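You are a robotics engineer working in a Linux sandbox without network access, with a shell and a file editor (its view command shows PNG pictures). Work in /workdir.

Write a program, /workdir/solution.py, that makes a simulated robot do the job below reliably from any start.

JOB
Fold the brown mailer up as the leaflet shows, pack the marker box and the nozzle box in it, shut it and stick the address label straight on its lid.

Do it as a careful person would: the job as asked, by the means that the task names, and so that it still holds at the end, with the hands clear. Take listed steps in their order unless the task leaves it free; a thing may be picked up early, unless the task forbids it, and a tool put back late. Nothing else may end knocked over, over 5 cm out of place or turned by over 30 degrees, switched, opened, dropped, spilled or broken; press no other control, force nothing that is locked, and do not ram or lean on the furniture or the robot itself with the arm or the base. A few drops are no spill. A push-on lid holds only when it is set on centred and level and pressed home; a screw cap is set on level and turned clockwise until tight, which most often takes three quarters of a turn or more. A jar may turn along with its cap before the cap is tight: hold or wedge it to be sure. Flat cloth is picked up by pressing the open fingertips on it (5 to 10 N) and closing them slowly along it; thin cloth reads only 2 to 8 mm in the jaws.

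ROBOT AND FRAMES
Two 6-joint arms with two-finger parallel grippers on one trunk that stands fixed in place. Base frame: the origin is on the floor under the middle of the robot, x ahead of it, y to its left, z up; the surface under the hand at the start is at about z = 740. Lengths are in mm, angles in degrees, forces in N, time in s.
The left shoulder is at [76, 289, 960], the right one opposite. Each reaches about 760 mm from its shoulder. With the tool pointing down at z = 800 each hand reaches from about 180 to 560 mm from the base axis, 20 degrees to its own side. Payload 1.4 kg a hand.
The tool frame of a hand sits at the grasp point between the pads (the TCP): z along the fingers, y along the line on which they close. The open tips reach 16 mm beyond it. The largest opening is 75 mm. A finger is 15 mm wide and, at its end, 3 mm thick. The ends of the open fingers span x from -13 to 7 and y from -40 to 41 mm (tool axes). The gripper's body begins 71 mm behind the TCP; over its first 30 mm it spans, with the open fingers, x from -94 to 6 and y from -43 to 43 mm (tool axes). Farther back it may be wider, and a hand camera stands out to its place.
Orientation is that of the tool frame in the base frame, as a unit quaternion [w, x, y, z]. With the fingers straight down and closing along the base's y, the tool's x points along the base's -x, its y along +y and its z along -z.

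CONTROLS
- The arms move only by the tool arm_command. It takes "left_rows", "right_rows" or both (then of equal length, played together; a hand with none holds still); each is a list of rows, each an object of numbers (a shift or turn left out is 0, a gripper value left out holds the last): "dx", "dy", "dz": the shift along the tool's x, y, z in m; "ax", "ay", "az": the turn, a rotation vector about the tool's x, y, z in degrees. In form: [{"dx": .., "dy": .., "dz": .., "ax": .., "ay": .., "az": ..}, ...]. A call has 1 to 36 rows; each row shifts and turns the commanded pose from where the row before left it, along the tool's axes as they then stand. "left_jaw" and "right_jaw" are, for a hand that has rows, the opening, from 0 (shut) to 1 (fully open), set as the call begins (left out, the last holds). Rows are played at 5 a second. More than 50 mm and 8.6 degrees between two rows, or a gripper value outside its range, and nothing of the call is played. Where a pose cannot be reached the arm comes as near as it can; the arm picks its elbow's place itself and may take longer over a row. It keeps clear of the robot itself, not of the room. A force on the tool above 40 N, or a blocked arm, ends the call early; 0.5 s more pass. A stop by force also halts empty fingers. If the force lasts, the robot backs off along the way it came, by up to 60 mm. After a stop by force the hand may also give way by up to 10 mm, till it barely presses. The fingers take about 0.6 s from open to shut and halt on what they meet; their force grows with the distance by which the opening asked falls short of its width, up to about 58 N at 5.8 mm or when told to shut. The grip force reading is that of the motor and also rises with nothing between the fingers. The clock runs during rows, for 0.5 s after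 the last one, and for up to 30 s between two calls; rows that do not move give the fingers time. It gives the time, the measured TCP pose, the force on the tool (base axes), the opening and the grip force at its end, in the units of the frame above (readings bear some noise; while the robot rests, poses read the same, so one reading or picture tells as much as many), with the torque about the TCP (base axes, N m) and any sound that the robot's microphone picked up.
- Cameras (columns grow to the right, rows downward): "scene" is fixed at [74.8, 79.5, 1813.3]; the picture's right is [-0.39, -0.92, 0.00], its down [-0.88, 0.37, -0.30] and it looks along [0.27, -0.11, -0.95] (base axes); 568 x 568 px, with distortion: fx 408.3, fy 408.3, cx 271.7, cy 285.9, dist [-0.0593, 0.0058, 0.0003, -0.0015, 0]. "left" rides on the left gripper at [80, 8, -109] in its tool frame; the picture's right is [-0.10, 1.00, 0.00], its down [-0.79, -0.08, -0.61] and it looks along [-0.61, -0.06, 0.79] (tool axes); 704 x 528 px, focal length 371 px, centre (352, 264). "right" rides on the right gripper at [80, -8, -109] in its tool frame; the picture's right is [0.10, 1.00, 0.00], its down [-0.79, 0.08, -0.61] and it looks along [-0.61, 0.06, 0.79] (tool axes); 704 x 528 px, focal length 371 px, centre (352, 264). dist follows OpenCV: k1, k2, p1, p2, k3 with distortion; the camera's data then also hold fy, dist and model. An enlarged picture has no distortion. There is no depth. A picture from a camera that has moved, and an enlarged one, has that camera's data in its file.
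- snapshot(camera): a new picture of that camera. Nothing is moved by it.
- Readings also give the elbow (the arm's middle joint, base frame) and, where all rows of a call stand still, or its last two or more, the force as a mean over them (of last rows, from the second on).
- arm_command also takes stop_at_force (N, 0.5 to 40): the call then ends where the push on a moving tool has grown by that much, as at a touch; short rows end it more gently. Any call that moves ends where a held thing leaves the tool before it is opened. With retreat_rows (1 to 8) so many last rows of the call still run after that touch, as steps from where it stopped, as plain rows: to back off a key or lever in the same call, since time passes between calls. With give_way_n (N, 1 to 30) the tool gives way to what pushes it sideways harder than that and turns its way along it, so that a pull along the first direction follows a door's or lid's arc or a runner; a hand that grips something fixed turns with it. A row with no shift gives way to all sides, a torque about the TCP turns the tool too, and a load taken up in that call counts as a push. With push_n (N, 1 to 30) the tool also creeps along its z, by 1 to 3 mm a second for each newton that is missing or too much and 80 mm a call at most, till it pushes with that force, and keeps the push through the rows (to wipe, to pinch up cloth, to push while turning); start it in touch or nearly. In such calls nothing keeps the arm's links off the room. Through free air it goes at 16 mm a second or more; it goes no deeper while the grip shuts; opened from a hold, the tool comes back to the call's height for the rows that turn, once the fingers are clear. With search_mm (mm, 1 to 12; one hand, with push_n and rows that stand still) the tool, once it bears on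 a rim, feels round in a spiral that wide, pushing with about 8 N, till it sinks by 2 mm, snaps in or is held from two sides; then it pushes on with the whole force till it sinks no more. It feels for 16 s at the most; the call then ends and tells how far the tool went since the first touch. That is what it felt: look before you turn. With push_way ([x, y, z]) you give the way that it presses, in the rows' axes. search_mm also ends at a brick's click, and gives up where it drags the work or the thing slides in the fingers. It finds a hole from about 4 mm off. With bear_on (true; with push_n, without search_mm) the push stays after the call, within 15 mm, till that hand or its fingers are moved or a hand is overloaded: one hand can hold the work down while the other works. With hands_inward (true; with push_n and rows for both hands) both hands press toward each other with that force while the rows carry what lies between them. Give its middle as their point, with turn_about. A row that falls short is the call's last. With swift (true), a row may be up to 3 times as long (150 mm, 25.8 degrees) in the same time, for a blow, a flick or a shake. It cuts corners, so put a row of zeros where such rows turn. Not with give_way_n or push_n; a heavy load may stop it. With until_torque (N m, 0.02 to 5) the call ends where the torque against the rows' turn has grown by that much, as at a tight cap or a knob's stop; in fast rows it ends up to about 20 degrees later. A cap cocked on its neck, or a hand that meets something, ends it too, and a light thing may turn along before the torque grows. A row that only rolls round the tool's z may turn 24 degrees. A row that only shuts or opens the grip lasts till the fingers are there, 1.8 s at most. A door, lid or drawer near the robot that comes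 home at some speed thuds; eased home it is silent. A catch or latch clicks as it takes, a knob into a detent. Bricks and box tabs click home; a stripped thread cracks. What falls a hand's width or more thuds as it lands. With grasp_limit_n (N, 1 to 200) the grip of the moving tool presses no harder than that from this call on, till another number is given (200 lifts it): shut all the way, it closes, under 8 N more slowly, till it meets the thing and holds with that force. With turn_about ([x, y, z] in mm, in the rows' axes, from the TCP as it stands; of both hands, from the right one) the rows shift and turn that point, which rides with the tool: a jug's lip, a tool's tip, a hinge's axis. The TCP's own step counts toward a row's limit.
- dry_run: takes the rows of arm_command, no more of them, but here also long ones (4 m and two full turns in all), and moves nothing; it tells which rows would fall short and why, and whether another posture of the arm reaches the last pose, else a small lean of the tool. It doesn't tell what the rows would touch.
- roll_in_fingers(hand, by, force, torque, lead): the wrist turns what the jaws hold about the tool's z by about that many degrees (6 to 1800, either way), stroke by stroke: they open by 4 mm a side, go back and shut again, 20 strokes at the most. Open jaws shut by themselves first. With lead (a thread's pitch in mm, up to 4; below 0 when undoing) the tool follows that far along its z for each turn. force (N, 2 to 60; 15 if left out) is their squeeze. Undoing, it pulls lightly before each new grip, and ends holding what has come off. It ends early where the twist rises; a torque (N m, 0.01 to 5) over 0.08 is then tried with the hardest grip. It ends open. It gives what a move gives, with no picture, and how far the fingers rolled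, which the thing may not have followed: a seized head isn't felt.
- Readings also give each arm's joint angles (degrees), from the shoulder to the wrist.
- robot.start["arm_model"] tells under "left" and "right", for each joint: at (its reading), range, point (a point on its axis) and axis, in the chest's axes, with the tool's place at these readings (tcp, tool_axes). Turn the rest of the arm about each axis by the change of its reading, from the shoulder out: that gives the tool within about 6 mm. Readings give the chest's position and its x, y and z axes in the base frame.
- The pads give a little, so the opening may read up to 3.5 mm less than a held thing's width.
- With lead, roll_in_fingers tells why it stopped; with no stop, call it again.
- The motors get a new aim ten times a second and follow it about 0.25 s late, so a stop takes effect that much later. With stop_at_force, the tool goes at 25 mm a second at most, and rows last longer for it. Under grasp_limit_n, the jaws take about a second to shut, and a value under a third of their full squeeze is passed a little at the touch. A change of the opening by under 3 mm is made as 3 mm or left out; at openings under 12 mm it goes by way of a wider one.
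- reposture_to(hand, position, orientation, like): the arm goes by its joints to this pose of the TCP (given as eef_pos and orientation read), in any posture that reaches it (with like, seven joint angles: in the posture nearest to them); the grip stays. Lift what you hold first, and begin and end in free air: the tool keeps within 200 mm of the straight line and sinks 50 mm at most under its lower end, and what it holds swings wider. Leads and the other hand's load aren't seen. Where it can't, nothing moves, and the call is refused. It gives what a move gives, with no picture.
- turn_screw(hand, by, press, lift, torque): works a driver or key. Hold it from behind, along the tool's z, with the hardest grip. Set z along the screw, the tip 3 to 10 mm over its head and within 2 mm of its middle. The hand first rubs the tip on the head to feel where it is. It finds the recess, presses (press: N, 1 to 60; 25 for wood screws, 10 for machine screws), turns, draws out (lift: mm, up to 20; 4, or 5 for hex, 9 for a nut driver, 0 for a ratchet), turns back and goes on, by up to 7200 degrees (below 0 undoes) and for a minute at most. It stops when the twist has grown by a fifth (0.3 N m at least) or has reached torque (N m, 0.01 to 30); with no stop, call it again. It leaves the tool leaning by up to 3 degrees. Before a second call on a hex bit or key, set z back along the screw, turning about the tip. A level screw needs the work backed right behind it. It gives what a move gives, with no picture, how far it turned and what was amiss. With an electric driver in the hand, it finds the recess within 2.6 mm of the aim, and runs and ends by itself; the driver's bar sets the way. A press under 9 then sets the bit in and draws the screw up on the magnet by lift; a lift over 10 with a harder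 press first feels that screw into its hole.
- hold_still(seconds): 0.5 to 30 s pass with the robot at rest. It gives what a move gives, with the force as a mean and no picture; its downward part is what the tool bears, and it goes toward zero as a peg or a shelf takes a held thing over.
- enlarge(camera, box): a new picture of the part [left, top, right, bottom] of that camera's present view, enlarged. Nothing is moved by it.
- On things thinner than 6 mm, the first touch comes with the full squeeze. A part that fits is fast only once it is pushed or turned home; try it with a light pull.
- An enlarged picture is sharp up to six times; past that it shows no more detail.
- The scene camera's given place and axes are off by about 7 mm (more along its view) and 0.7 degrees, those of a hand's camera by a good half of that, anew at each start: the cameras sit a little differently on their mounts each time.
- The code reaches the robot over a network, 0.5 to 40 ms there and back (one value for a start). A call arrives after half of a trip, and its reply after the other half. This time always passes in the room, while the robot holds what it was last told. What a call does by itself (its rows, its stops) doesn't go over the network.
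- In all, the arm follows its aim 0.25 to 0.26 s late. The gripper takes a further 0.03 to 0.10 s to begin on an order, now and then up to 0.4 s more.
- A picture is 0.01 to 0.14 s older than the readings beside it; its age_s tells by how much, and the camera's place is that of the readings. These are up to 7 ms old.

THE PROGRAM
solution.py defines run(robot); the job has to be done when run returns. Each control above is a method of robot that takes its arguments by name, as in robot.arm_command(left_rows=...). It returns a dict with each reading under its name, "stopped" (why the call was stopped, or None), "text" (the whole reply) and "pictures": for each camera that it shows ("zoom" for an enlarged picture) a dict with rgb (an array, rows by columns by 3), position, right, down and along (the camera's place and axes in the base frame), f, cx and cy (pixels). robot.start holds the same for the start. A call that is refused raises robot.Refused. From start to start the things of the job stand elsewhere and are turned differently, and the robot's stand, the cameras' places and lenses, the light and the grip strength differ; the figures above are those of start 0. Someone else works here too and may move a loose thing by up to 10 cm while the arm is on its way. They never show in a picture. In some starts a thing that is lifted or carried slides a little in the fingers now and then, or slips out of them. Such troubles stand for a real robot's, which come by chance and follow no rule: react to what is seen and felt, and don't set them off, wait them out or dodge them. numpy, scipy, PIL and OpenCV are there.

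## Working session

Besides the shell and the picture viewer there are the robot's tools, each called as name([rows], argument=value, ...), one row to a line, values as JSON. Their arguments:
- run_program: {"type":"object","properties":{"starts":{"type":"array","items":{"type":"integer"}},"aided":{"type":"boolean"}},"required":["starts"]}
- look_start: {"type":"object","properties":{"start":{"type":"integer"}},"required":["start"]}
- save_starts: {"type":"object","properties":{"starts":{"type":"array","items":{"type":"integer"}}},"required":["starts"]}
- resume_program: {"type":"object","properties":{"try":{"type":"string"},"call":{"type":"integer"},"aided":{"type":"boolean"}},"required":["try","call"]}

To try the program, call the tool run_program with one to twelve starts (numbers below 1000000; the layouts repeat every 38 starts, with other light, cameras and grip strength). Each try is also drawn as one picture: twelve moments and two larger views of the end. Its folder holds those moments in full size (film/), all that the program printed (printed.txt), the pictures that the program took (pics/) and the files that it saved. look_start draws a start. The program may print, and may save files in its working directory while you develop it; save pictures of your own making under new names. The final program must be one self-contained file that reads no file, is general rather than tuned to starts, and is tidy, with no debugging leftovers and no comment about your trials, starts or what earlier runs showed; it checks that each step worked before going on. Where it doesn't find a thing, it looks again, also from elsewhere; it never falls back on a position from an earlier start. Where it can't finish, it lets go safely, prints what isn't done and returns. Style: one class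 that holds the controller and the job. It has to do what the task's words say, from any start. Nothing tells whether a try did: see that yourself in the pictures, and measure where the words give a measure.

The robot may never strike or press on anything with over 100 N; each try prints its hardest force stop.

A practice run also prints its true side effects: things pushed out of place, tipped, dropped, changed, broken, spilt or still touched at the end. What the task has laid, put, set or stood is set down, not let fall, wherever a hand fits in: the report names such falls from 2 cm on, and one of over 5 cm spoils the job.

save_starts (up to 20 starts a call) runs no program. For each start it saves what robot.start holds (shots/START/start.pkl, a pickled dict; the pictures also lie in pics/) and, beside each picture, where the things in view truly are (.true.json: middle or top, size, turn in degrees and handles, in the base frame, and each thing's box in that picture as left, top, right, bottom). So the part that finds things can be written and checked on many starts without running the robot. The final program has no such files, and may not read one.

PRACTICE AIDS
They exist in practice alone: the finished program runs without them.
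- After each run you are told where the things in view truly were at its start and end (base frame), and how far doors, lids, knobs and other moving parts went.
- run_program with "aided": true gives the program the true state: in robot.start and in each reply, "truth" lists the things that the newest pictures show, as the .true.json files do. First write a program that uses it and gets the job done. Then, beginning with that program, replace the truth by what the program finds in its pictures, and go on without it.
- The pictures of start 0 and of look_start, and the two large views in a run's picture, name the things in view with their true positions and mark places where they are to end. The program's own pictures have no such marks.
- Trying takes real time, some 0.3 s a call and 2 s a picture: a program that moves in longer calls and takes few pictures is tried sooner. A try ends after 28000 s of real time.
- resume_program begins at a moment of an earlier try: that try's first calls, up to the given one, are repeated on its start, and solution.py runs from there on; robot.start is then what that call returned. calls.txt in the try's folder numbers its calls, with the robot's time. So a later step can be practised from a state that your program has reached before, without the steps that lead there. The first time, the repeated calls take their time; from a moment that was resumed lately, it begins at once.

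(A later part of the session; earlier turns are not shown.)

```bash
cd /workdir; cat w/geo.py w/ctl.py
```

```text
import cv2
import numpy as np
from scipy.ndimage import map_coordinates
from scipy.spatial.transform import Rotation

X, Y, Z = np.eye(3)
O = np.zeros(3)
HANDS = ('left', 'right')
SIDE = {'left': -1, 'right': 1}
OTHER = {'left': 'right', 'right': 'left'}
TABLE = 740.
MID = 1.4                                        # half the card's thickness
STIFF = np.array([80, 80, 80, 10, 10, 10.])      # joint stiffness, N m / rad
DEAD = np.array([.24, .75, .55, .38, .38, .36])  # joint friction as a lag, degrees
HOME = np.array([0, 30, 90, 40, 90, 0.])


def unit(v):
    v = np.asarray(v, float)
    return v / np.linalg.norm(v)


def cross_matrix(v):
    return np.array([[0, -v[2], v[1]], [v[2], 0, -v[0]], [-v[1], v[0], 0]])


def rot(v):
    """Rotation matrix of a rotation vector in degrees."""
    return cv2.Rodrigues(np.radians(np.asarray(v, float)))[0]


def rotvec(R):
    return np.degrees(Rotation.from_matrix(R).as_rotvec())


def pose(p, R=np.eye(3)):
    M = np.eye(4)
    M[:3, :3], M[:3, 3] = R, p
    return M


def inv(M):
    return pose(-M[:3, 3] @ M[:3, :3], M[:3, :3].T)


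def put(M, P):
    """Points P of the frame M, in that frame's parent."""
    return np.asarray(P, float) @ M[:3, :3].T + M[:3, 3]


def between(A, B, t):
    return pose(A[:3, 3] + (B[:3, 3] - A[:3, 3]) * t, A[:3, :3] @ rot(t * rotvec(A[:3, :3].T @ B[:3, :3])))


def gap(A, B):
    return np.linalg.norm(A[:3, 3] - B[:3, 3]), np.linalg.norm(rotvec(A[:3, :3].T @ B[:3, :3]))


def frame(z, x):
    z = unit(z)
    x = unit(x - z * (x @ z))
    return np.c_[x, np.cross(z, x), z]


def tilt(camera, *leans):
    """Fingers down with the camera toward `camera`, then swung (toward, degrees) by each lean in turn."""
    R = frame(-Z, camera)
    for toward, degrees in leans:
        R = rot(unit(np.cross(-Z, toward)) * degrees) @ R
    return R


def heading(degrees):
    return rot(Z * degrees) @ X


def swung(u, angle, along, inward=0.):
    """A vector in a flap that points along u when flat and is raised by `angle`."""
    c, s = np.cos(np.radians(angle)), np.sin(np.radians(angle))
    return along * (u * c + Z * s) + inward * (Z * c - u * s)


def box_gap(centres, radii, box):
    """Least distance from spheres (last axis) to a box given as (pose, half sizes)."""
    M, half = box
    d = np.abs((centres - M[:3, 3]) @ M[:3, :3]) - half
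    return (np.linalg.norm(np.maximum(d, 0), axis=-1) + np.minimum(d.max(-1), 0) - radii).min(-1)


class Arm:
    """Kinematics of one arm. Its tool frame lies at the fingertips."""
    TIP = pose([0, 0, 16.])

    def __init__(self, model, chest):
        used = [0, 1, 3, 4, 5, 6]
        self.zero = np.array(model['at'])[used]
        self.range = np.array(model['range'])[used]
        self.points = put(chest, np.array(model['point'])[used])
        self.axes = np.array([chest[:3, :3] @ unit(model['axis'][i]) for i in used])
        U, _, V = np.linalg.svd(np.array(model['tool_axes']).T)
        self.tool = chest @ pose(model['tcp'], U @ V) @ self.TIP
        self.twists = np.zeros((6, 4, 4))
        for W, p, a in zip(self.twists, self.points, self.axes):
            W[:3, :3], W[:3, 3] = cross_matrix(a), np.cross(p, a)

    def chain(self, q):
        """Tool pose, and a point and the direction of each joint's axis; q may hold many postures."""
        a = np.radians(q - self.zero)[..., None, None]
        M = np.eye(4) + np.sin(a) * self.twists + (1 - np.cos(a)) * (self.twists @ self.twists)
        for i in range(1, 6):
            M[..., i, :, :] = M[..., i - 1, :, :] @ M[..., i, :, :]
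        R = M[..., :3, :3]
        return M[..., 5, :, :] @ self.tool, (R @ self.points[..., None])[..., 0] + M[..., :3, 3], (R @ self.axes[..., None])[..., 0]

    def fk(self, q):
        return self.chain(q)[0]

    def ik(self, G, q, margin=4):
        """The posture nearest to q for the tool pose G, and how far it falls short."""
        weight = np.array([1, 1, 1, 3, 3, 3.])
        for _ in range(50):
            M, P, A = self.chain(q)
            e = np.r_[G[:3, 3] - M[:3, 3], rotvec(G[:3, :3] @ M[:3, :3].T)] * weight
            if np.abs(e).max() < .03:
                break
            J = np.r_[np.radians(np.cross(A, M[:3, 3] - P)).T, A.T] * weight[:, None]
            step = np.linalg.solve(J.T @ J + .1 * np.eye(6), J.T @ e)
            last, q = q, np.clip(q + step * min(1, 20 / np.abs(step).max()), self.range[:, 0] + margin, self.range[:, 1] - margin)
            if np.abs(q - last).max() < 1e-3:
                break
        return q, np.linalg.norm(e)

    def yielding(self, q, load):
        """How far the soft joints give way under a force and moment (N, N mm) at the fingertips."""
        M, P, A = self.chain(q)
        return np.degrees((np.cross(A, M[:3, 3] - P) @ load[:3] + A @ load[3:]) / 1000 / STIFF)

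    def spheres(self, q, jaw):
        """Centres and radii of spheres that fill the hand, the wrist and the forearm."""
        M, P, A = self.chain(q)
        wide = max(33, jaw / 2 + 17)
        hand = [(x, y, -92, 16) for x in (-78, -44, -10) for y in (-wide, 0, wide)]
        hand += [(-44, 0, -130, 33), (-44, 0, -170, 35), (85, 0, -133, 22), (45, 0, -115, 12)]
        hand += [(x, g * (jaw / 2 + y), z, r) for g in (-1, 1) for x, y, z, r in
                 ((0, 1, -6, 6), (-6, 2, -20, 9), (-2, 4, -38, 8), (-23, 4, -38, 8), (-5, 9, -58, 11), (-26, 9, -58, 11), (-45, 9, -58, 11), (-70, 12, -70, 13))]
        hand = np.array(hand, float)
        wrist, elbow = P[..., 3:4, :], P[..., 2:3, :]
        motor = A[..., 4:5, :] * np.sign(self.axes[4] @ (self.points[4] - self.points[5]))
        centres = [hand[:, :3] @ np.swapaxes(M[..., :3, :3], -1, -2) + M[..., None, :3, 3],
                   P[..., 4:5, :] + motor * np.array([[12], [40]]),
                   wrist + (elbow - wrist) * np.linspace(0, 1, 5)[:, None]]
        return np.concatenate(centres, -2), np.r_[hand[:, 3], 36, 36, 45, 40, 40, 45, 50]


class Panel:
    """A panel of the mailer's blank: X runs to the right, Y toward the lid, from the middle of the bottom."""

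    def __init__(self, parent, hinge, out, outline):
        self.parent, self.out = parent, out
        self.hinge = out * hinge + MID * Z
        self.outline = np.array([(x, y, MID) for x, y in outline], float)
        low, high = self.outline.min(0), self.outline.max(0)
        self.box = pose((low + high) / 2), (high - low) / 2 + MID * Z


def blank():
    def whole(half):
        return half + [(-x, y) for x, y in half[::-1]]

    panels = {'bottom': Panel(None, 0, X, whole([(93.2, -56.4), (93.2, 56.4)])),
              'front wall': Panel('bottom', 56.4, -Y, whole([(3, -111), (9, -115), (12, -121.2), (89.9, -121.2), (89.9, -56.4)])),
              'back wall': Panel('bottom', 56.4, Y, whole([(89.9, 56.4), (89.9, 121.5)])),
              'lid': Panel('back wall', 121.5, Y, whole([(82.3, 121.5), (82.3, 231)])),
              'tuck flap': Panel('lid', 231, Y, whole([(77.5, 231), (77.5, 272), (75.5, 280), (72, 285), (65, 290), (57, 291)]))}
    ear = [(89.9, 59.5), (138, 59.5), (142, 64), (142, 103), (117, 117.5), (89.9, 119)]
    sides = {'front ear': ('front wall', 89.9, [(x, -y) for x, y in ear]),
             'back ear': ('back wall', 89.9, ear),
             'outer wall': ('bottom', 93.2, [(93.2, -57.3), (158.3, -57.3), (158.3, 57.3), (93.2, 57.3)]),
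             'wall top': ('outer wall', 158.3, [(158.3, -54), (165.1, -53.7), (165.1, 53.7), (158.3, 54)]),
             'inner wall': ('wall top', 165.1, [(165.1, -53.7), (228, -51), (228, -42), (230.7, -38), (230.7, -21), (228, -17), (228, 17),
                                                (230.7, 21), (230.7, 38), (228, 42), (228, 51), (165.1, 53.7)]),
             'lid wing': ('lid', 82.3, [(82.3, 125), (96, 128), (108, 135), (120, 146), (129, 157), (138, 171), (138, 205), (82.3, 225.5)])}
    for side, g in SIDE.items():
        for name, (parent, hinge, outline) in sides.items():
            parent = f'{side} {parent}' if parent in sides else parent
            panels[f'{side} {name}'] = Panel(parent, hinge, g * X, [(g * x, y) for x, y in outline])
    return panels


PANELS = blank()
PLATFORM = pose([0, 0, 820]), np.array([160, 440, 74])


def folded(M, angles):
    """The frame of each panel, for a mailer at M with these hinge angles."""
    frames = {None: M}
    for name, panel in PANELS.items():
        R = rot(np.cross(panel.out, Z) * angles.get(name, 0))
        frames[name] = frames[panel.parent] @ pose(panel.hinge - R @ panel.hinge, R)
    del frames[None]
    return frames
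import re
from geo import *


class Trouble(Exception):
    """A step went wrong in a way that calls for a new look."""


class Ctl:
    heard = ''

    def __init__(self, robot):
        self.robot, self.reading = robot, robot.start
        chest = pose(self.reading['chest position'], np.array(self.reading['chest axes']).T)
        self.arm = {h: Arm(self.reading['arm_model'][h], chest) for h in HANDS}
        self.offset = {h: np.zeros(6) for h in HANDS}
        self.shift = {h: np.zeros(3) for h in HANDS}
        self.jaw = {h: 75. for h in HANDS}
        self.aim, self.sent, self.goal, self.way, self.load = {}, {}, {}, {}, {}
        self.adrift = {h: False for h in HANDS}
        self.M, self.angles, self.things = np.eye(4), {}, {}
        self.random = np.random.default_rng(0)
        for h in HANDS:
            self.anchor(h)

    # ---- readings

    def call(self, name, **arguments):
        reply = getattr(self.robot, name)(**arguments)
        if 'left_eef_pos' in reply:
            self.reading = reply
            self.heard += ' '.join(re.findall(r'heard: (.*)', reply['text']))
        return reply

    def read(self, h):
        w, *v = self.reading[h + '_orientation']
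        return pose(self.reading[h + '_eef_pos'], Rotation.from_quat([*v, w]).as_matrix()) @ Arm.TIP

    def joints(self, h):
        return self.arm[h].ik(self.read(h), np.delete(self.reading[h + '_joint angles'], 2), -5)[0]

    def tool(self, h, q=None):
        """Where the fingertips truly are at these joint readings (the present ones if left out)."""
        return pose(self.shift[h]) @ self.arm[h].fk((self.joints(h) if q is None else q) + self.offset[h])

    def meant(self, h):
        """The pose that the hand was last sent to, in the mailer's frame."""
        return inv(self.M) @ self.tool(h, self.goal[h])

    def at(self, h):
        return inv(self.M) @ self.tool(h)

    def force(self, h):
        return self.M[:3, :3].T @ self.reading[h + '_contact_force']

    def anchor(self, h):
        self.aim[h], self.sent[h] = self.read(h), self.joints(h)
        self.goal[h], self.way[h], self.load[h] = self.sent[h].copy(), np.zeros(6), np.zeros(6)

    # ---- planning

    def solve(self, h, G, q=None):
        """Joint readings that put the fingertips at G, or None."""
        for seed in (self.goal[h], HOME) if q is None else (q,):
            q, short = self.arm[h].ik(pose(-self.shift[h]) @ G, seed + self.offset[h])
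            if short < 3:
                return q - self.offset[h]
        return None

    def spheres(self, h, q, jaw):
        centres, radii = self.arm[h].spheres(q + self.offset[h], jaw)
        return centres + self.shift[h], radii

    def clearance(self, h, q, jaw, other=None, touching=()):
        """Free room round the arm in each posture; `touching` names what it may come close to."""
        centres, radii = self.spheres(h, q, jaw)
        g = OTHER[h]
        others, sizes = self.spheres(g, *(other or (self.goal[g], self.jaw[g])))
        room = (np.linalg.norm(centres[..., None, :] - others, axis=-1) - sizes - radii[:, None]).min((-1, -2))
        boxes = {'platform': PLATFORM, 'table': (pose([0, 0, TABLE - 500]), np.array([2000, 2000, 500])), **self.things}
        if 'mailer' not in touching:
            boxes.update({n: (F @ PANELS[n].box[0], PANELS[n].box[1]) for n, F in folded(self.M, self.angles).items()})
        for name, box in boxes.items():
            if name not in touching:
                room = np.minimum(room, box_gap(centres, radii, box))
        return room

    def route(self, h, end, jaw):
        """Postures from the present one to `end` that keep clear of everything known."""
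        start = self.goal[h]
        need = min(20, *(self.clearance(h, np.array([start, end]), jaw) - 2))
        t = np.linspace(0, 1, 31)
        bumps = np.sin(np.pi * t[:, None] * [1, 2, 3])
        line = start + t[:, None] * (end - start)
        wanted = np.minimum(20, need + 150 * np.minimum(t, 1 - t))
        low, high = self.arm[h].range.T + np.array([[3], [-3]]) - self.offset[h]
        best = np.zeros((3, 6))
        for attempt in range(40):
            tries = best + self.random.normal(size=(24, 3, 6)) * np.array([[12], [7], [4]]) * self.random.random((24, 1, 1))
            tries[0] = best
            paths = np.clip(line + bumps @ tries, np.minimum(low, line), np.maximum(high, line))
            lack = np.maximum(wanted - self.clearance(h, paths, jaw), 0)
            pick = np.argmin(lack.sum(1) + lack.max(1) + .02 * np.abs(tries).sum((1, 2)))
            best = tries[pick]
            if lack[pick].max() < (1 if attempt < 25 else 8):
                return paths[pick]
        raise Trouble(f'no clear way for the {h} hand')

    # ---- moving

    def place(self, p, R, force=O, moment=O):
        """A waypoint given in the mailer's frame: fingertip pose, and the force and moment to exert there."""
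        return self.M @ pose(p, R), np.r_[self.M[:3, :3] @ force, self.M[:3, :3] @ moment]

    def rows(self, h, poses):
        """Rows that take the hand's aim through the poses, and for each row the pose that it heads for."""
        rows, heads = [], []
        for k, B in enumerate(poses):
            A = self.aim[h]
            far, turn = gap(A @ inv(Arm.TIP), B @ inv(Arm.TIP))
            n = int(max(far / 44, turn / 8)) + 1
            if len(rows) + n > 36:
                break
            for i in range(1, n + 1):
                G = between(A, B, i / n)
                D = Arm.TIP @ inv(self.aim[h]) @ G @ inv(Arm.TIP)
                rows.append(dict(zip(('dx', 'dy', 'dz', 'ax', 'ay', 'az'), map(float, [*D[:3, 3] / 1000, *rotvec(D[:3, :3])]))))
                heads.append(k)
                self.aim[h] = G
        return rows, heads

    def play(self, h, postures, **options):
        """Sends the hand through the postures. A flap that parts from the fingers only interrupts it."""
        poses, g = list(self.arm[h].fk(np.array(postures))), OTHER[h]
        for _ in range(12):
            rows, heads = self.rows(h, poses)
            reply = self.call('arm_command', **{h + '_rows': rows, h + '_jaw': self.jaw[h] / 75}, **options)
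            stopped = reply['stopped'] or ''
            if 'left the tool' in stopped:
                held = self.aim[g]
                for hand in HANDS:
                    self.aim[hand], self.adrift[hand] = self.read(hand), True
                self.call('arm_command', **{g + '_rows': self.rows(g, [held])[0]})
                row = re.search(r'row (\d+)', stopped)
                poses = poses[heads[min(int(row[1]), len(heads)) - 1] if row else 0:]
            elif stopped or 'out of reach' in reply['text']:
                break
            else:
                poses = poses[heads[-1] + 1:]
                if not poses:
                    self.sent[h] = postures[-1]
                    return
        for hand in HANDS if stopped else (h,):
            self.anchor(hand)
            self.adrift[hand] = True
        raise Trouble(f"the {h} arm was stopped: {stopped or 'out of reach'}")

    def follow(self, h, path, **options):
        """Plays (posture, load) pairs, leading each joint by what the load and its friction hold back."""
        arm, postures = self.arm[h], []
        last = self.goal[h] + arm.yielding(self.goal[h], self.load[h])
        for q, load in path:
            lead = q + arm.yielding(q, load)
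            self.way[h] = np.clip(self.way[h] + (lead - last) / .1, -1, 1)
            postures.append(lead + DEAD * self.way[h])
            last, self.goal[h], self.load[h] = lead, q, load
        self.play(h, postures, **options)

    def move(self, h, waypoints, step=20, turn=6, **options):
        """Straight lines through the waypoints, at most `step` mm and `turn` degrees a row."""
        q, load, path = self.goal[h], self.load[h], []
        A = self.tool(h, q)
        for B, wanted in waypoints:
            far, angle = gap(A, B)
            change = np.linalg.norm((wanted - load) * [1, 1, 1, .01, .01, .01])
            n = int(max(far / step, angle / turn, change / step * 5) - .01) + 1
            for i in range(1, n + 1):
                q = self.solve(h, between(A, B, i / n), q)
                if q is None:
                    raise Trouble(f'the {h} hand cannot reach {B[:3, 3].round()}')
                path.append((q, load + (wanted - load) * i / n))
            A, load = B, wanted
        self.follow(h, path, **options)

    def travel(self, h, waypoint, jaw=None):
        """Goes to a pose through free air, round whatever is in the way."""
        end = self.solve(h, waypoint[0])
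        if end is None:
            raise Trouble(f'the {h} hand cannot reach {waypoint[0][:3, 3].round()}')
        jaw = self.jaw[h] if jaw is None else jaw
        path = self.route(h, end, max(jaw, self.jaw[h]))
        run = np.r_[0, np.cumsum(np.abs(np.diff(path, axis=0) * [1.5, 1.3, 1.3, 1, 1, .8]).max(1))] + np.linspace(0, 1e-6, len(path))
        marks = np.linspace(0, run[-1], int(run[-1] / 6) + 2)[1:]
        self.jaw[h] = jaw
        self.follow(h, [(q, np.zeros(6)) for q in np.array([np.interp(marks, run, joint) for joint in path.T]).T])
        if self.adrift[h]:
            self.realign(h)

    def realign(self, h):
        """After a stop the robot's aim is not quite known: names it outright."""
        G = self.aim[h] @ inv(Arm.TIP)
        self.call('reposture_to', hand=h, position=G[:3, 3].tolist(), orientation=np.roll(Rotation.from_matrix(G[:3, :3]).as_quat(), 1).tolist())
        self.adrift[h] = False

    def grip(self, h, jaw, limit=200):
        self.jaw[h] = jaw
        self.play(h, [self.sent[h]] * 4, grasp_limit_n=limit)
        return self.reading[h + '_width']

    def settle(self, h, within=1.):
        """Nudges the joints past their friction till the fingertips are where they were sent."""
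        for _ in range(4):
            q = self.joints(h)
            if gap(self.tool(h, q), self.tool(h, self.goal[h]))[0] < within:
                return
            error = self.goal[h] - q
            moving = np.abs(error) > .04
            taut = (self.sent[h] - q) * np.sign(error) > .7 * DEAD
            self.way[h] = np.where(moving, np.sign(error), self.way[h])
            self.play(h, [np.where(moving, np.where(taut, self.sent[h] + error, self.goal[h] + .8 * DEAD * np.sign(error)), self.sent[h])])

    def wait(self, seconds):
        self.call('hold_still', seconds=seconds)

    def lift(self, h, by=40, way=Z):
        """Takes the load off, then draws the hand away."""
        G = self.meant(h)
        self.move(h, [self.place(G[:3, 3] + way * d, G[:3, :3]) for d in (2, by)])
```

```bash
cd /workdir; cat w/ops.py w/lid.py w/dev.py w/stub.py
```

```text
from ctl import *
from dev import Dev


class Ops(Ctl):
    def finger(self, p, R, toward, jaw, force=O):
        """A waypoint that puts the pad of the finger on the side `toward` at p."""
        back = -np.sign(R[:, 1] @ toward) * R[:, 1] * jaw / 2
        return self.place(p + back, R, force, np.cross(-back, force))

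    def park(self, h):
        g = SIDE[h]
        self.travel(h, (pose([330, -g * 370, 900], tilt(unit([-1, -g * .7, 0]))), None))

    def hold(self, h, p, jaw=75, lean=35, force=18, turn=0):
        out = heading(turn * SIDE[h]) * SIDE[h]
        R, p = tilt(out, (-out, lean)), np.array([*p, 0.])
        self.travel(h, self.place(p + 30 * Z, R), jaw)
        self.move(h, [self.place(p + 12 * Z, R)])
        self.settle(h, 2)
        self.move(h, [self.place(p + 5 * Z, R), self.place(p + 4 * Z, R, -force * Z)], 12)

    def peel(self, h, name, along, length, camera, push=8, pull=3, side=0, top=45, lean=10, jaw=42, first=None):
        u = PANELS[name].out
        hinge = PANELS[name].hinge * [1, 1, 0] + along + (6 * np.sin(np.radians(side)) - 1) * Z

        def way(a, inward=0, up=0, out=0, high=0, leaning=None):
            R = tilt(camera, (-camera, side), (-u, lean + max(0, (leaning or a) - 12) * .55))
            G = self.finger(hinge + swung(u, a, length + out) + high * Z, R, u, jaw)[0]
            return G, self.place(O, R, swung(u, a, -inward, up))[1]

        self.travel(h, way(0, out=8, high=30), jaw)
        first and first()
        self.move(h, [way(0, out=5, high=7)], 6)
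        self.settle(h)
        self.move(h, [way(0, 0, -1.5, 4), way(0, 0, -3, 4)], 3)
        self.rep(h, 'landed'); self.see('', h, False)
        self.move(h, [way(0, 4, -3), way(0, push, -3)], 5)
        self.rep(h, 'pushed'); self.see('', h, False)
        self.move(h, [way(a, push * (1 - max(0, a - 20) / 80), pull * min(1, (a + 2) / 14))
                      for a in (0, 1, 2, 4, 7, 10, 14, 18, 24, 30, top)], 3)
        self.rep(h, 'peeled')
        self.wait(4)
        self.move(h, [way(top * .7, 4, 1, leaning=top), way(top * .45, leaning=top), way(top * .45, out=15, leaning=top),
                      way(top * .45, out=15, high=35, leaning=top)], 8)

    def fold(self, h, name, along, length, camera, side=0, force=3, lean=(20, 30), top=145, first=None):
        u, rest = PANELS[name].out, self.angles.get(name, 15)
        hinge = PANELS[name].hinge + along

        def way(a, inward=0, up=0, off=O):
            p = hinge + swung(u, a, length) + swung(u, max(a, 85 - lean[0]), -13, -4)
            p[2] = max(p[2], 2.5 + 6 * np.sin(np.radians(side)))
            return self.place(p + off, tilt(camera, (-camera, side), (-u, np.interp(a, (30, 90), lean))), swung(u, a, -inward, up))

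        self.travel(h, way(rest, off=28 * u + 30 * Z), 0)
        first and first()
        self.move(h, [way(rest, off=12 * u)], 8)
        self.settle(h, 1.5)
        self.move(h, [way(rest), way(rest, 3)] + [way(a, np.interp(a, (20, 60), (force, 0)), .8 * force)
                                                  for a in np.arange(rest + 4, max(60, rest + 5), 8)], 5)
        for a in np.linspace(72, top, 6):
            self.move(h, [way(a, 0, force)], 6)
            force = np.clip(force + .15 * (self.meant(h) - self.at(h))[:3, 3] @ swung(u, a, 0, 1), 1, 12)
        self.wait(8)
        self.move(h, [way(top - 75 * t, 0, force * (1 - t)) for t in (.2, .4, .6, .8, 1)] + [way(top - 75, off=8 * u + 40 * Z)], 10)

    def twist(self, h, side, skew=20):
        g, wall = SIDE[side], self.angles['front wall']

        def way(ear, wall=86, high=0, skew=0):
            up = swung(-Y, wall, 1)
            p = np.array([g * 89.9, -56.4, MID]) + up * (38 + high) + rot(up * g * ear) @ X * g * 28
            return self.place(p, frame(-up, rot(up * g * (ear + skew)) @ X * -g))

        self.travel(h, way(0, wall, 50, skew), 32)
        self.move(h, [way(0, wall, 0, skew)], 10)
        self.settle(h, 1.5)
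        self.grip(h, 0, 25)
        self.move(h, [way(a) for a in range(skew, 151, 10)], turn=5)
        self.wait(8)
        self.move(h, [way(a) for a in (135, 120, 105, 90, 85)])
        self.grip(h, 25)
        self.move(h, [way(85, high=55)])

    def swing(self, h, first=0, last=48, ear=85):
        """Takes the back ear and turns the back wall up against the table."""
        side = h
        g, rest = SIDE[side], self.angles.get('back wall', 0)
        slant = first - rest
        top = min(91, last - slant)

        def way(b, press=0, high=0, e=self.angles[side + ' back ear']):
            F = folded(np.eye(4), {'back wall': b, side + ' back ear': e})[side + ' back ear']
            z = F[:3, :3] @ heading(-slant * g) * -g
            x = F[:3, :3] @ rot(Z * -slant * g) @ -Y
            p = put(F, [g * (89.9 + 22), 56.4 + 26, MID]) - z * high
            return self.place(p, frame(z, x), -press * Z, X * press * (113 + p[1] - 56.4))

        self.travel(h, way(rest, high=55), 26)
        self.move(h, [way(rest)], 10)
        self.settle(h, 1.5)
        self.grip(h, 0)
        self.move(h, [way(b, min(3, .2 * (b - rest)) if rest < 5 else 2 * (b - rest) / (top - rest)) for b in np.linspace(rest, top, 10)[1:]], turn=3)
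        self.rep(h, 'swung'); self.see('top %d' % top, upd=False)
        if top > 86:
            return True
        self.wait(8)
        end = max(rest, .65 * (top - 13))
        self.move(h, [way(b, 2 * (b - end) / (top - end)) for b in np.linspace(top, end, 5)[1:]], turn=4)
        self.grip(h, 26)
        self.move(h, [way(end, high=55)])

    def bear(self, h, G, press=0, high=0):
        """Sends a hand that holds the mailer to G, raised by `high` or pressing the mailer down."""
        self.move(h, [self.place(G[:3, 3] + high * Z, G[:3, :3], -press * Z)], 8)

    def carry(self, h, M):
        """Sets the mailer, which the hand holds, down at M."""
        held = self.meant(h)
        self.bear(h, held, high=8)
        self.M = M
        self.bear(h, held, high=8)
        self.bear(h, held, 2)

    def roll(self, h, high, jaw=50):
        """Raises a side wall, rolls it over the ears and presses its tabs home, while the other hand holds the mailer."""
        g = OTHER[h]
        u, held = SIDE[h] * X, self.meant(g)
        hinge = 93.2 * u + MID * Z

        def way(p, lean, force=O, jaw=jaw, side=38, y=6):
            return self.finger(p + y * Y, tilt(-Y, (Y, side), (-u, lean)), -u, jaw, force)

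        def rising(a, force=1.5, off=O, jaw=jaw):
            lean = np.interp(a, (10, 60), (30, 20))
            p = hinge + swung(u, a, 135) + swung(u, max(a, 85 - lean), -np.interp(a, (20, 90), (17, 28)), -4)
            return way(p + off, lean, swung(u, a, 0, force), jaw, np.interp(a, (10, 70), (8, 38)), np.interp(a, (15, 60), (20, 6)))

        def astride(z, press=0):
            R = tilt(-Y, (Y, 46))
            return self.place(90 * u + 28 * Y + z * Z, R, -press * Z, np.cross(R @ [6, 0, -87], -press * Z))

        self.travel(h, rising(9, 0, 20 * u + 35 * Z, 0), 0)
        self.bear(g, held, high=high)
        self.move(h, [rising(9, 0, 15 * u, 0)], 8)
        self.settle(h, 1.5)
        self.move(h, [rising(9, 0, jaw=0), rising(18, 1, jaw=0)], 6)
        self.rep(h, 'under'); self.see('under', upd=False)
        self.bear(g, held, 8)
        self.rep(g, 'bear'); self.see('bear')
        self.move(h, [rising(a, jaw=0) for a in np.linspace(24, 60, 6)], 8)
        for width in np.linspace(14, jaw, 3):
            self.jaw[h] = width
            self.move(h, [rising(60, jaw=width)] * 2, 8)
        self.move(h, [rising(a) for a in (70, 80, 90)], 8)
        self.rep(h, 'up'); self.see('up', upd=False)
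        top = hinge + 65 * Z - 3 * u
        self.move(h, [way(top + swung(u, a, 42, -4), 20, swung(u, a, 0, 3)) for a in (105, 130, 155, 180)] +
                  [way(hinge - 45 * u + z * Z, lean, -3 * Z, side=side, y=y) for z, lean, side, y in ((50, 12, 40, 10), (36, 6, 43, 16), (26, 3, 46, 22))], 8)
        self.rep(h, 'down'); self.see('down', upd=False)
        self.jaw[h] = 13
        self.move(h, [astride(26)] * 2, 4, grasp_limit_n=200)
        self.rep(h, 'shut'); self.see('shut', upd=False)
        for press in (14, 18, 22):
            self.move(h, [astride(16, 3), astride(14, press)], 5)
            self.heard = ''
            self.grip(h, 0, 35)
            self.grip(h, 17)
            self.rep(h, 'press'); self.see('press', upd=False)
            if 'click' in self.heard:
                break
        self.move(h, [astride(20)], 8)


class Job(Dev, Ops):
    pass
from ops import *

TRAY = {n: 90 for n in PANELS if 'wall' in n or 'ear' in n}


class Lid(Ops):
    def pack(self, h, B, floor):
        """Takes the flat box at B by its long sides and lays it in the mailer at the height `floor`."""
        for lean, g in [(lean, g) for lean in (10, 20, 0, 30) for g in (1, -1)]:
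            camera = g * B[:3, 0]
            taken = pose(B[:3, 3] - 5 * Z, tilt(camera, (-camera, lean)))
            R = tilt(-X, (X, lean), (Y, 7))
            p = np.array([0, -2, floor + 8.])
            if all(self.solve(h, G) is not None for G in (taken, pose(60 * Z) @ taken, self.M @ pose(p, R), self.M @ pose([0, -12, 95], R))):
                break
        free = np.zeros(6)
        self.travel(h, (pose(55 * Z) @ taken, free), 75)
        self.move(h, [(pose(25 * Z) @ taken, free)])
        self.settle(h, 1.5)
        self.move(h, [(taken, free)], 8)
        self.rep(h, 'at box')
        print('width', self.grip(h, 0, 20))
        self.move(h, [(pose(60 * Z) @ taken, free)])
        self.move(h, [self.place([-150, -50, 100], R), self.place([0, -12, 95], R)])
        self.settle(h, 1.5)
        self.see('over', upd=False)
        self.move(h, [self.place(p + 12 * Z, R), self.place(p, R, -2 * Z)], 8)
        self.rep(h, 'down')
        self.grip(h, 57)
        self.move(h, [self.place([0, -14, 90], R)], 10)

    def steady(self, h, force=15):
        """Holds the tray down by what is packed in it."""
        out = heading(-90 + 22 * SIDE[h])
        R, p = tilt(out, (-out, 35)), np.array([10. * SIDE[h], -5, 43])
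        self.travel(h, self.place(p + 40 * Z, R), 0)
        self.move(h, [self.place(p + 14 * Z, R)])
        self.settle(h, 2)
        self.move(h, [self.place(p + 5 * Z, R), self.place(p + 4 * Z, R, -force * Z)], 12)

    def wing(self, h, force=4):
        """Pushes a wing of the upright lid round from behind, as far as it goes."""
        u = SIDE[h] * X

        def way(a, push=0, off=0, high=0):
            along, behind = rot(-SIDE[h] * a * Z) @ u, rot(-SIDE[h] * a * Z) @ Y
            p = 82.3 * u + (56.4 - 1.5 * push * behind[1]) * Y + (112 + high) * Z + 40 * along + (6 + off) * behind
            R = tilt(heading(-90 - 20 * SIDE[h]), (Y, np.interp(a, (0, 75, 150), (-10, 10, 46))), (-u, 52))
            return self.place(p, R, -push * behind)

        self.travel(h, way(0, off=16, high=20), 0)
        self.move(h, [way(0, off=10)], 8)
        self.settle(h, 1.5)
        self.move(h, [way(0, 1)] + [way(a, force) for a in (10, 25, 40)], 6)
        self.rep(h, 'wing40'); self.see('wing40', upd=False)
        self.move(h, [way(a, force - 1) for a in range(55, 116, 15)], 6)
        self.rep(h, 'wing115'); self.see('wing115', upd=False)
        self.move(h, [way(a, force) for a in (130, 145, 155)], 6)
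        self.rep(h, 'wing155'); self.see('wing155', upd=False)
        self.wait(8)
        self.move(h, [way(a, force * (a - 80) / 75) for a in (140, 120, 100, 80)] + [way(80, off=20)], 10)

    def crease(self, h, top=75, slant=35):
        """Pinches the tuck flap and turns it forward."""
        u = SIDE[h] * X

        def way(t, back=0, press=0):
            F = folded(np.eye(4), {'back wall': 90, 'tuck flap': t})['tuck flap']
            R = F[:3, :3] @ frame(rot(Z * -SIDE[h] * slant) @ -Y, u)
            return self.place(put(F, 40 * u + (231 + 18) * Y + MID * Z) - back * R[:, 2], R, press * (-Z - .3 * Y))

        self.travel(h, way(0, 60), 36)
        self.settle(h, 1.5)
        self.move(h, [way(0)], 10)
        self.grip(h, 0, 30)
        self.move(h, [way(t, 0, 6) for t in np.linspace(0, top, 9)], turn=4)
        self.rep(h, 'creased'); self.see('creased', upd=False)
        self.wait(8)
        rest = .65 * (top - 13)
        self.move(h, [way(t, 0, 6 * (t - rest) / (top - rest)) for t in np.linspace(top, rest, 4)[1:]])
        self.grip(h, 26)
        self.move(h, [way(rest, 60)])

    def comb(self, h, slant=30):
        """Pushes the tuck flap down with the front finger, then takes it and the lid between the fingers."""
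        u, rest = SIDE[h] * X, self.angles['tuck flap']

        def way(t, push=0, high=0, jaw=66):
            lid = np.interp(t, (rest, 65, 90, 125), (0, 6, 6, 0))
            F = folded(np.eye(4), {'back wall': 90, 'lid': lid, 'tuck flap': t})['tuck flap']
            R = tilt(u, (-u, slant), (Y, np.interp(t, (rest, 125), (12, 0))))
            return self.finger(put(F, 20 * u + (231 + 44) * Y) + high * Z, R, -Y, jaw, push * F[:3, 2])

        self.travel(h, way(rest, high=25), 66)
        self.settle(h, 1.5)
        self.move(h, [way(rest)] + [way(t, np.interp(t, (rest, 100), (0, 3.5))) for t in np.linspace(rest, 115, 7)[1:]], 8)
        self.rep(h, 'combed'); self.see('combed', upd=False)
        self.jaw[h] = 38
        self.move(h, [self.corner(h, 0, 4, 38, -8)], 6, grasp_limit_n=200)
        self.rep(h, 'squeezed'); self.see('squeezed', upd=False)

    def corner(self, h, lid, press=0, jaw=22, lean=None, depth=36):
        """A waypoint with the back finger on the lid, below its fold with the tuck flap."""
        u = SIDE[h] * X
        F = folded(np.eye(4), {'back wall': 90, 'lid': lid})['lid']
        R = tilt(u, (-u, np.interp(lid, (0, 60), (30, 15))), (Y, .65 * lid if lean is None else lean))
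        return self.finger(put(F, 20 * u + (231 - depth) * Y), R, Y, jaw, -press * Z + np.interp(lid, (0, 15, 25), (0, 1.5, 0)) * F[:3, 2])

    def shut(self, h):
        self.move(h, [self.corner(h, a, np.interp(a, (15, 30, 50), (5, 3, 2)), 38, .65 * a - 8) for a in (8, 16, 25, 36, 48, 60, 70)], 15, 8)
        self.rep(h, 'lid70'); self.see('lid70', upd=False)
        for a, jaw, lean in ((74, 42, 32), (76, 50, 24), (78, 60, 16), (80, 72, 10)):
            self.jaw[h] = jaw
            self.move(h, [self.corner(h, a, 3.5, jaw, lean, 32)], 15, 8)
            self.rep(h, 'open'); self.see('open', upd=False)
        self.move(h, [self.corner(h, a, press, 72, 6, 28) for a, press in ((86, 4), (90, 8), (90, 14))], 5)
        self.rep(h, 'shut'); self.see('shut', upd=False)
        self.wait(8)
        self.lift(h, 50)


class Job(Dev, Lid):
    pass
import os, pickle, sys
from geo import *
np.set_printoptions(precision=1,suppress=True,linewidth=170)
def newarm(a):
    m={k:list(np.insert(v,2,v[0],axis=0)) for k,v in (('at',a.at),('range',a.rng),('point',a.pt),('axis',a.ax))}
    m['tcp']=a.tool[:3,3]; m['tool_axes']=a.tool[:3,:3].T; return Arm(m,np.eye(4))
class Dev:
    n=0
    def call(s,name,**k):
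        r=super().call(name,**k); s.n+=1
        extra=[l for l in r.get('text','').split('\n') if not l.startswith(('time','left_','right_','chest','left joints','right joints','stops so far'))]
        if extra and name in('arm_command','hold_still','reposture_to'): print('  >>',s.n,' | '.join(extra)[:300])
        return r
    def save(s):
        os.makedirs('st',exist_ok=True); pickle.dump({k:v for k,v in s.__dict__.items() if k not in('robot','reading')},open(f'st/{s.n}.pkl','wb'))
    def mark(s,tag): s.wait(.5); s.save(); print('== MARK',tag,s.n)
    @classmethod
    def resume(c,robot,run,n):
        sys.path.append('/workdir/dev'); d=pickle.load(open(f'/workdir/runs/{run}/st/{n}.pkl','rb')); s=c.__new__(c)
        if 'qg' in d:
            d=dict(n=d['n'],arm={h:newarm(a) for h,a in d['arm'].items()},offset=d['off'],shift=d['fix'],aim={h:a@Arm.TIP for h,a in d['aim'].items()},sent=d['qa'],goal=d['qg'],way=d['way'],load=d['load'],M=d['M'],sc=d['sc'],
                   angles={k:t['now'] for k,t in d['truth'].items() if 'now' in t},jaw={'left':75.,'right':25.},random=np.random.default_rng(0),
                   things={'feeder':(pose([504,-383,777],rot(Z*-95)),np.array([60,59,38])),'leaflet':(pose([705,330,873]),np.array([97,210,133])),'board':(pose([440,350,754],rot(Z*32)),np.array([85,100,14]))})
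        d.setdefault('adrift',{h:False for h in HANDS}); s.__dict__=d; s.robot=robot; s.reading=robot.start
        if type(robot).__name__=='Stub': robot.sync(s)
        return s
    def see(s,tag='',cam='scene',upd=True,w=260):
        if cam=='scene':
            sc=s.sc; C=pose(sc['position'],np.c_[sc['right'],sc['down'],sc['along']]); Q=put(inv(C),put(s.M,[0,20,30])); u=Q[:2]/Q[2]*sc['f']+[sc['cx'],sc['cy']]; w=sc['f']*w/Q[2]
            r=s.call('enlarge',camera='scene',box=[float(np.clip(v,0,567)) for v in(*(u-w),*(u+w))])
        else: r=s.call('snapshot',camera=cam)
        s.truth={t['name'].replace('brown mailer ',''):t for t in r.get('truth',[])}
        new={n:t['now'] for n,t in s.truth.items() if 'now' in t}; ch={n:a for n,a in new.items() if abs(a-s.angles.get(n,0))>1.5}; s.angles.update(new)
        m=s.truth.get('brown mailer')
        if 'lid' not in new and 'left lid wing' in new: print('   wing z',s.truth['left lid wing']['centre'][2])
        if s.truth: print(s.n,tag,' '.join('%s=%d'%(''.join(w[0] for w in n.split()),a) for n,a in sorted(ch.items())),'| M',m and (put(inv(s.M),m['centre']).round(),m['yaw'],m['tilt']))
        if m and upd: s.M=pose([*m['centre'][:2],740],rot(Z*m['yaw']))
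    def rep(s,h,tag=''):
        print(s.n,tag,h[0],'tip',s.at(h)[:3,3],'err',(s.at(h)-s.meant(h))[:3,3],'F',s.force(h),'w',s.reading[h+'_width'])
import sys,runpy,time; sys.path.insert(0,'/workdir/w')
from dev import *
from ctl import *
class Stub:
    class Refused(Exception): pass
    def __init__(s,k):
        s.start=pickle.load(open(f'/workdir/shots/{k}/start.pkl','rb')); s.r=dict(s.start); s.job=None; s.quiet=False; s.low={}
        c=Ctl(s); s.A=c.arm; s.P=dict(c.aim); s.q=dict(c.goal)
    def sync(s,j):
        s.job=j; s.P=dict(j.aim); s.q=dict(j.goal); s.report(); j.reading=s.r
    def report(s):
        s.r=dict(s.r); s.r['text']='time'
        for h in HANDS:
            F=s.A[h].fk(s.q[h])@inv(Arm.TIP); s.r[h+'_eef_pos']=F[:3,3]; s.r[h+'_orientation']=np.roll(Rotation.from_matrix(F[:3,:3]).as_quat(),1); s.r[h+'_joint angles']=np.insert(s.q[h],2,0)
        return s.r
    def arm_command(s,**k):
        j=s.job
        for h in HANDS:
            if h+'_jaw' in k: s.r[h+'_width']=max(2.3,75*k[h+'_jaw'])
            for w in k.get(h+'_rows',[]):
                assert np.linalg.norm([w['dx'],w['dy'],w['dz']])<=.05 and np.linalg.norm([w['ax'],w['ay'],w['az']])<=8.6
            if h+'_rows' in k: s.q[h]=j.goal[h]
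        return s.report()
    def hold_still(s,**k): return s.r
    def reposture_to(s,**k): return s.r
    def snapshot(s,camera): return dict(pictures={camera:s.start['pictures'][camera]},truth=[])
    def enlarge(s,camera,box): return dict(pictures={'zoom':s.start['pictures'][camera]},truth=[])
def watch():
    old=Ctl.follow
    def follow(j,h,path,**k):
        q=np.array([p[0] for p in path]); C,R=j.spheres(h,q,j.jaw[h]); g=OTHER[h]; D,S=j.spheres(g,j.goal[g],j.jaw[g])
        low={'arms':(np.linalg.norm(C[...,None,:]-D,axis=-1)-S-R[:,None]).min(),'plat':box_gap(C,R,PLATFORM).min(),'table':(C[...,2]-R-740)[:,:13].min()+5}
        low.update({n:box_gap(C,R,b).min() for n,b in j.things.items()})
        low.update({n:box_gap(C[:,:13],R[:13],(F@PANELS[n].box[0],PANELS[n].box[1])).min()+5 for n,F in folded(j.M,j.angles).items()})
        qq=np.array([p[0]+j.arm[h].yielding(*p) for p in path]); C2,R2=j.arm[h].spheres(qq,j.jaw[h]); low['cmdplat']=box_gap(C2,R2,PLATFORM).min()
        low={n:round(v) for n,v in low.items() if v<12}
        if low: print('  ',j.n+1,h,sys._getframe(2).f_code.co_name,sys._getframe(2).f_lineno,low)
        return old(j,h,path,**k)
    Ctl.follow=follow
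if __name__=='__main__':
    os.makedirs('/tmp/stub',exist_ok=True); os.chdir('/tmp/stub'); r=Stub(int(sys.argv[1])); watch(); Dev.rep=lambda *a,**k:None; t=time.time()
    runpy.run_path('/workdir/solution.py')['run'](r); print('end %.1fs'%(time.time()-t))
```

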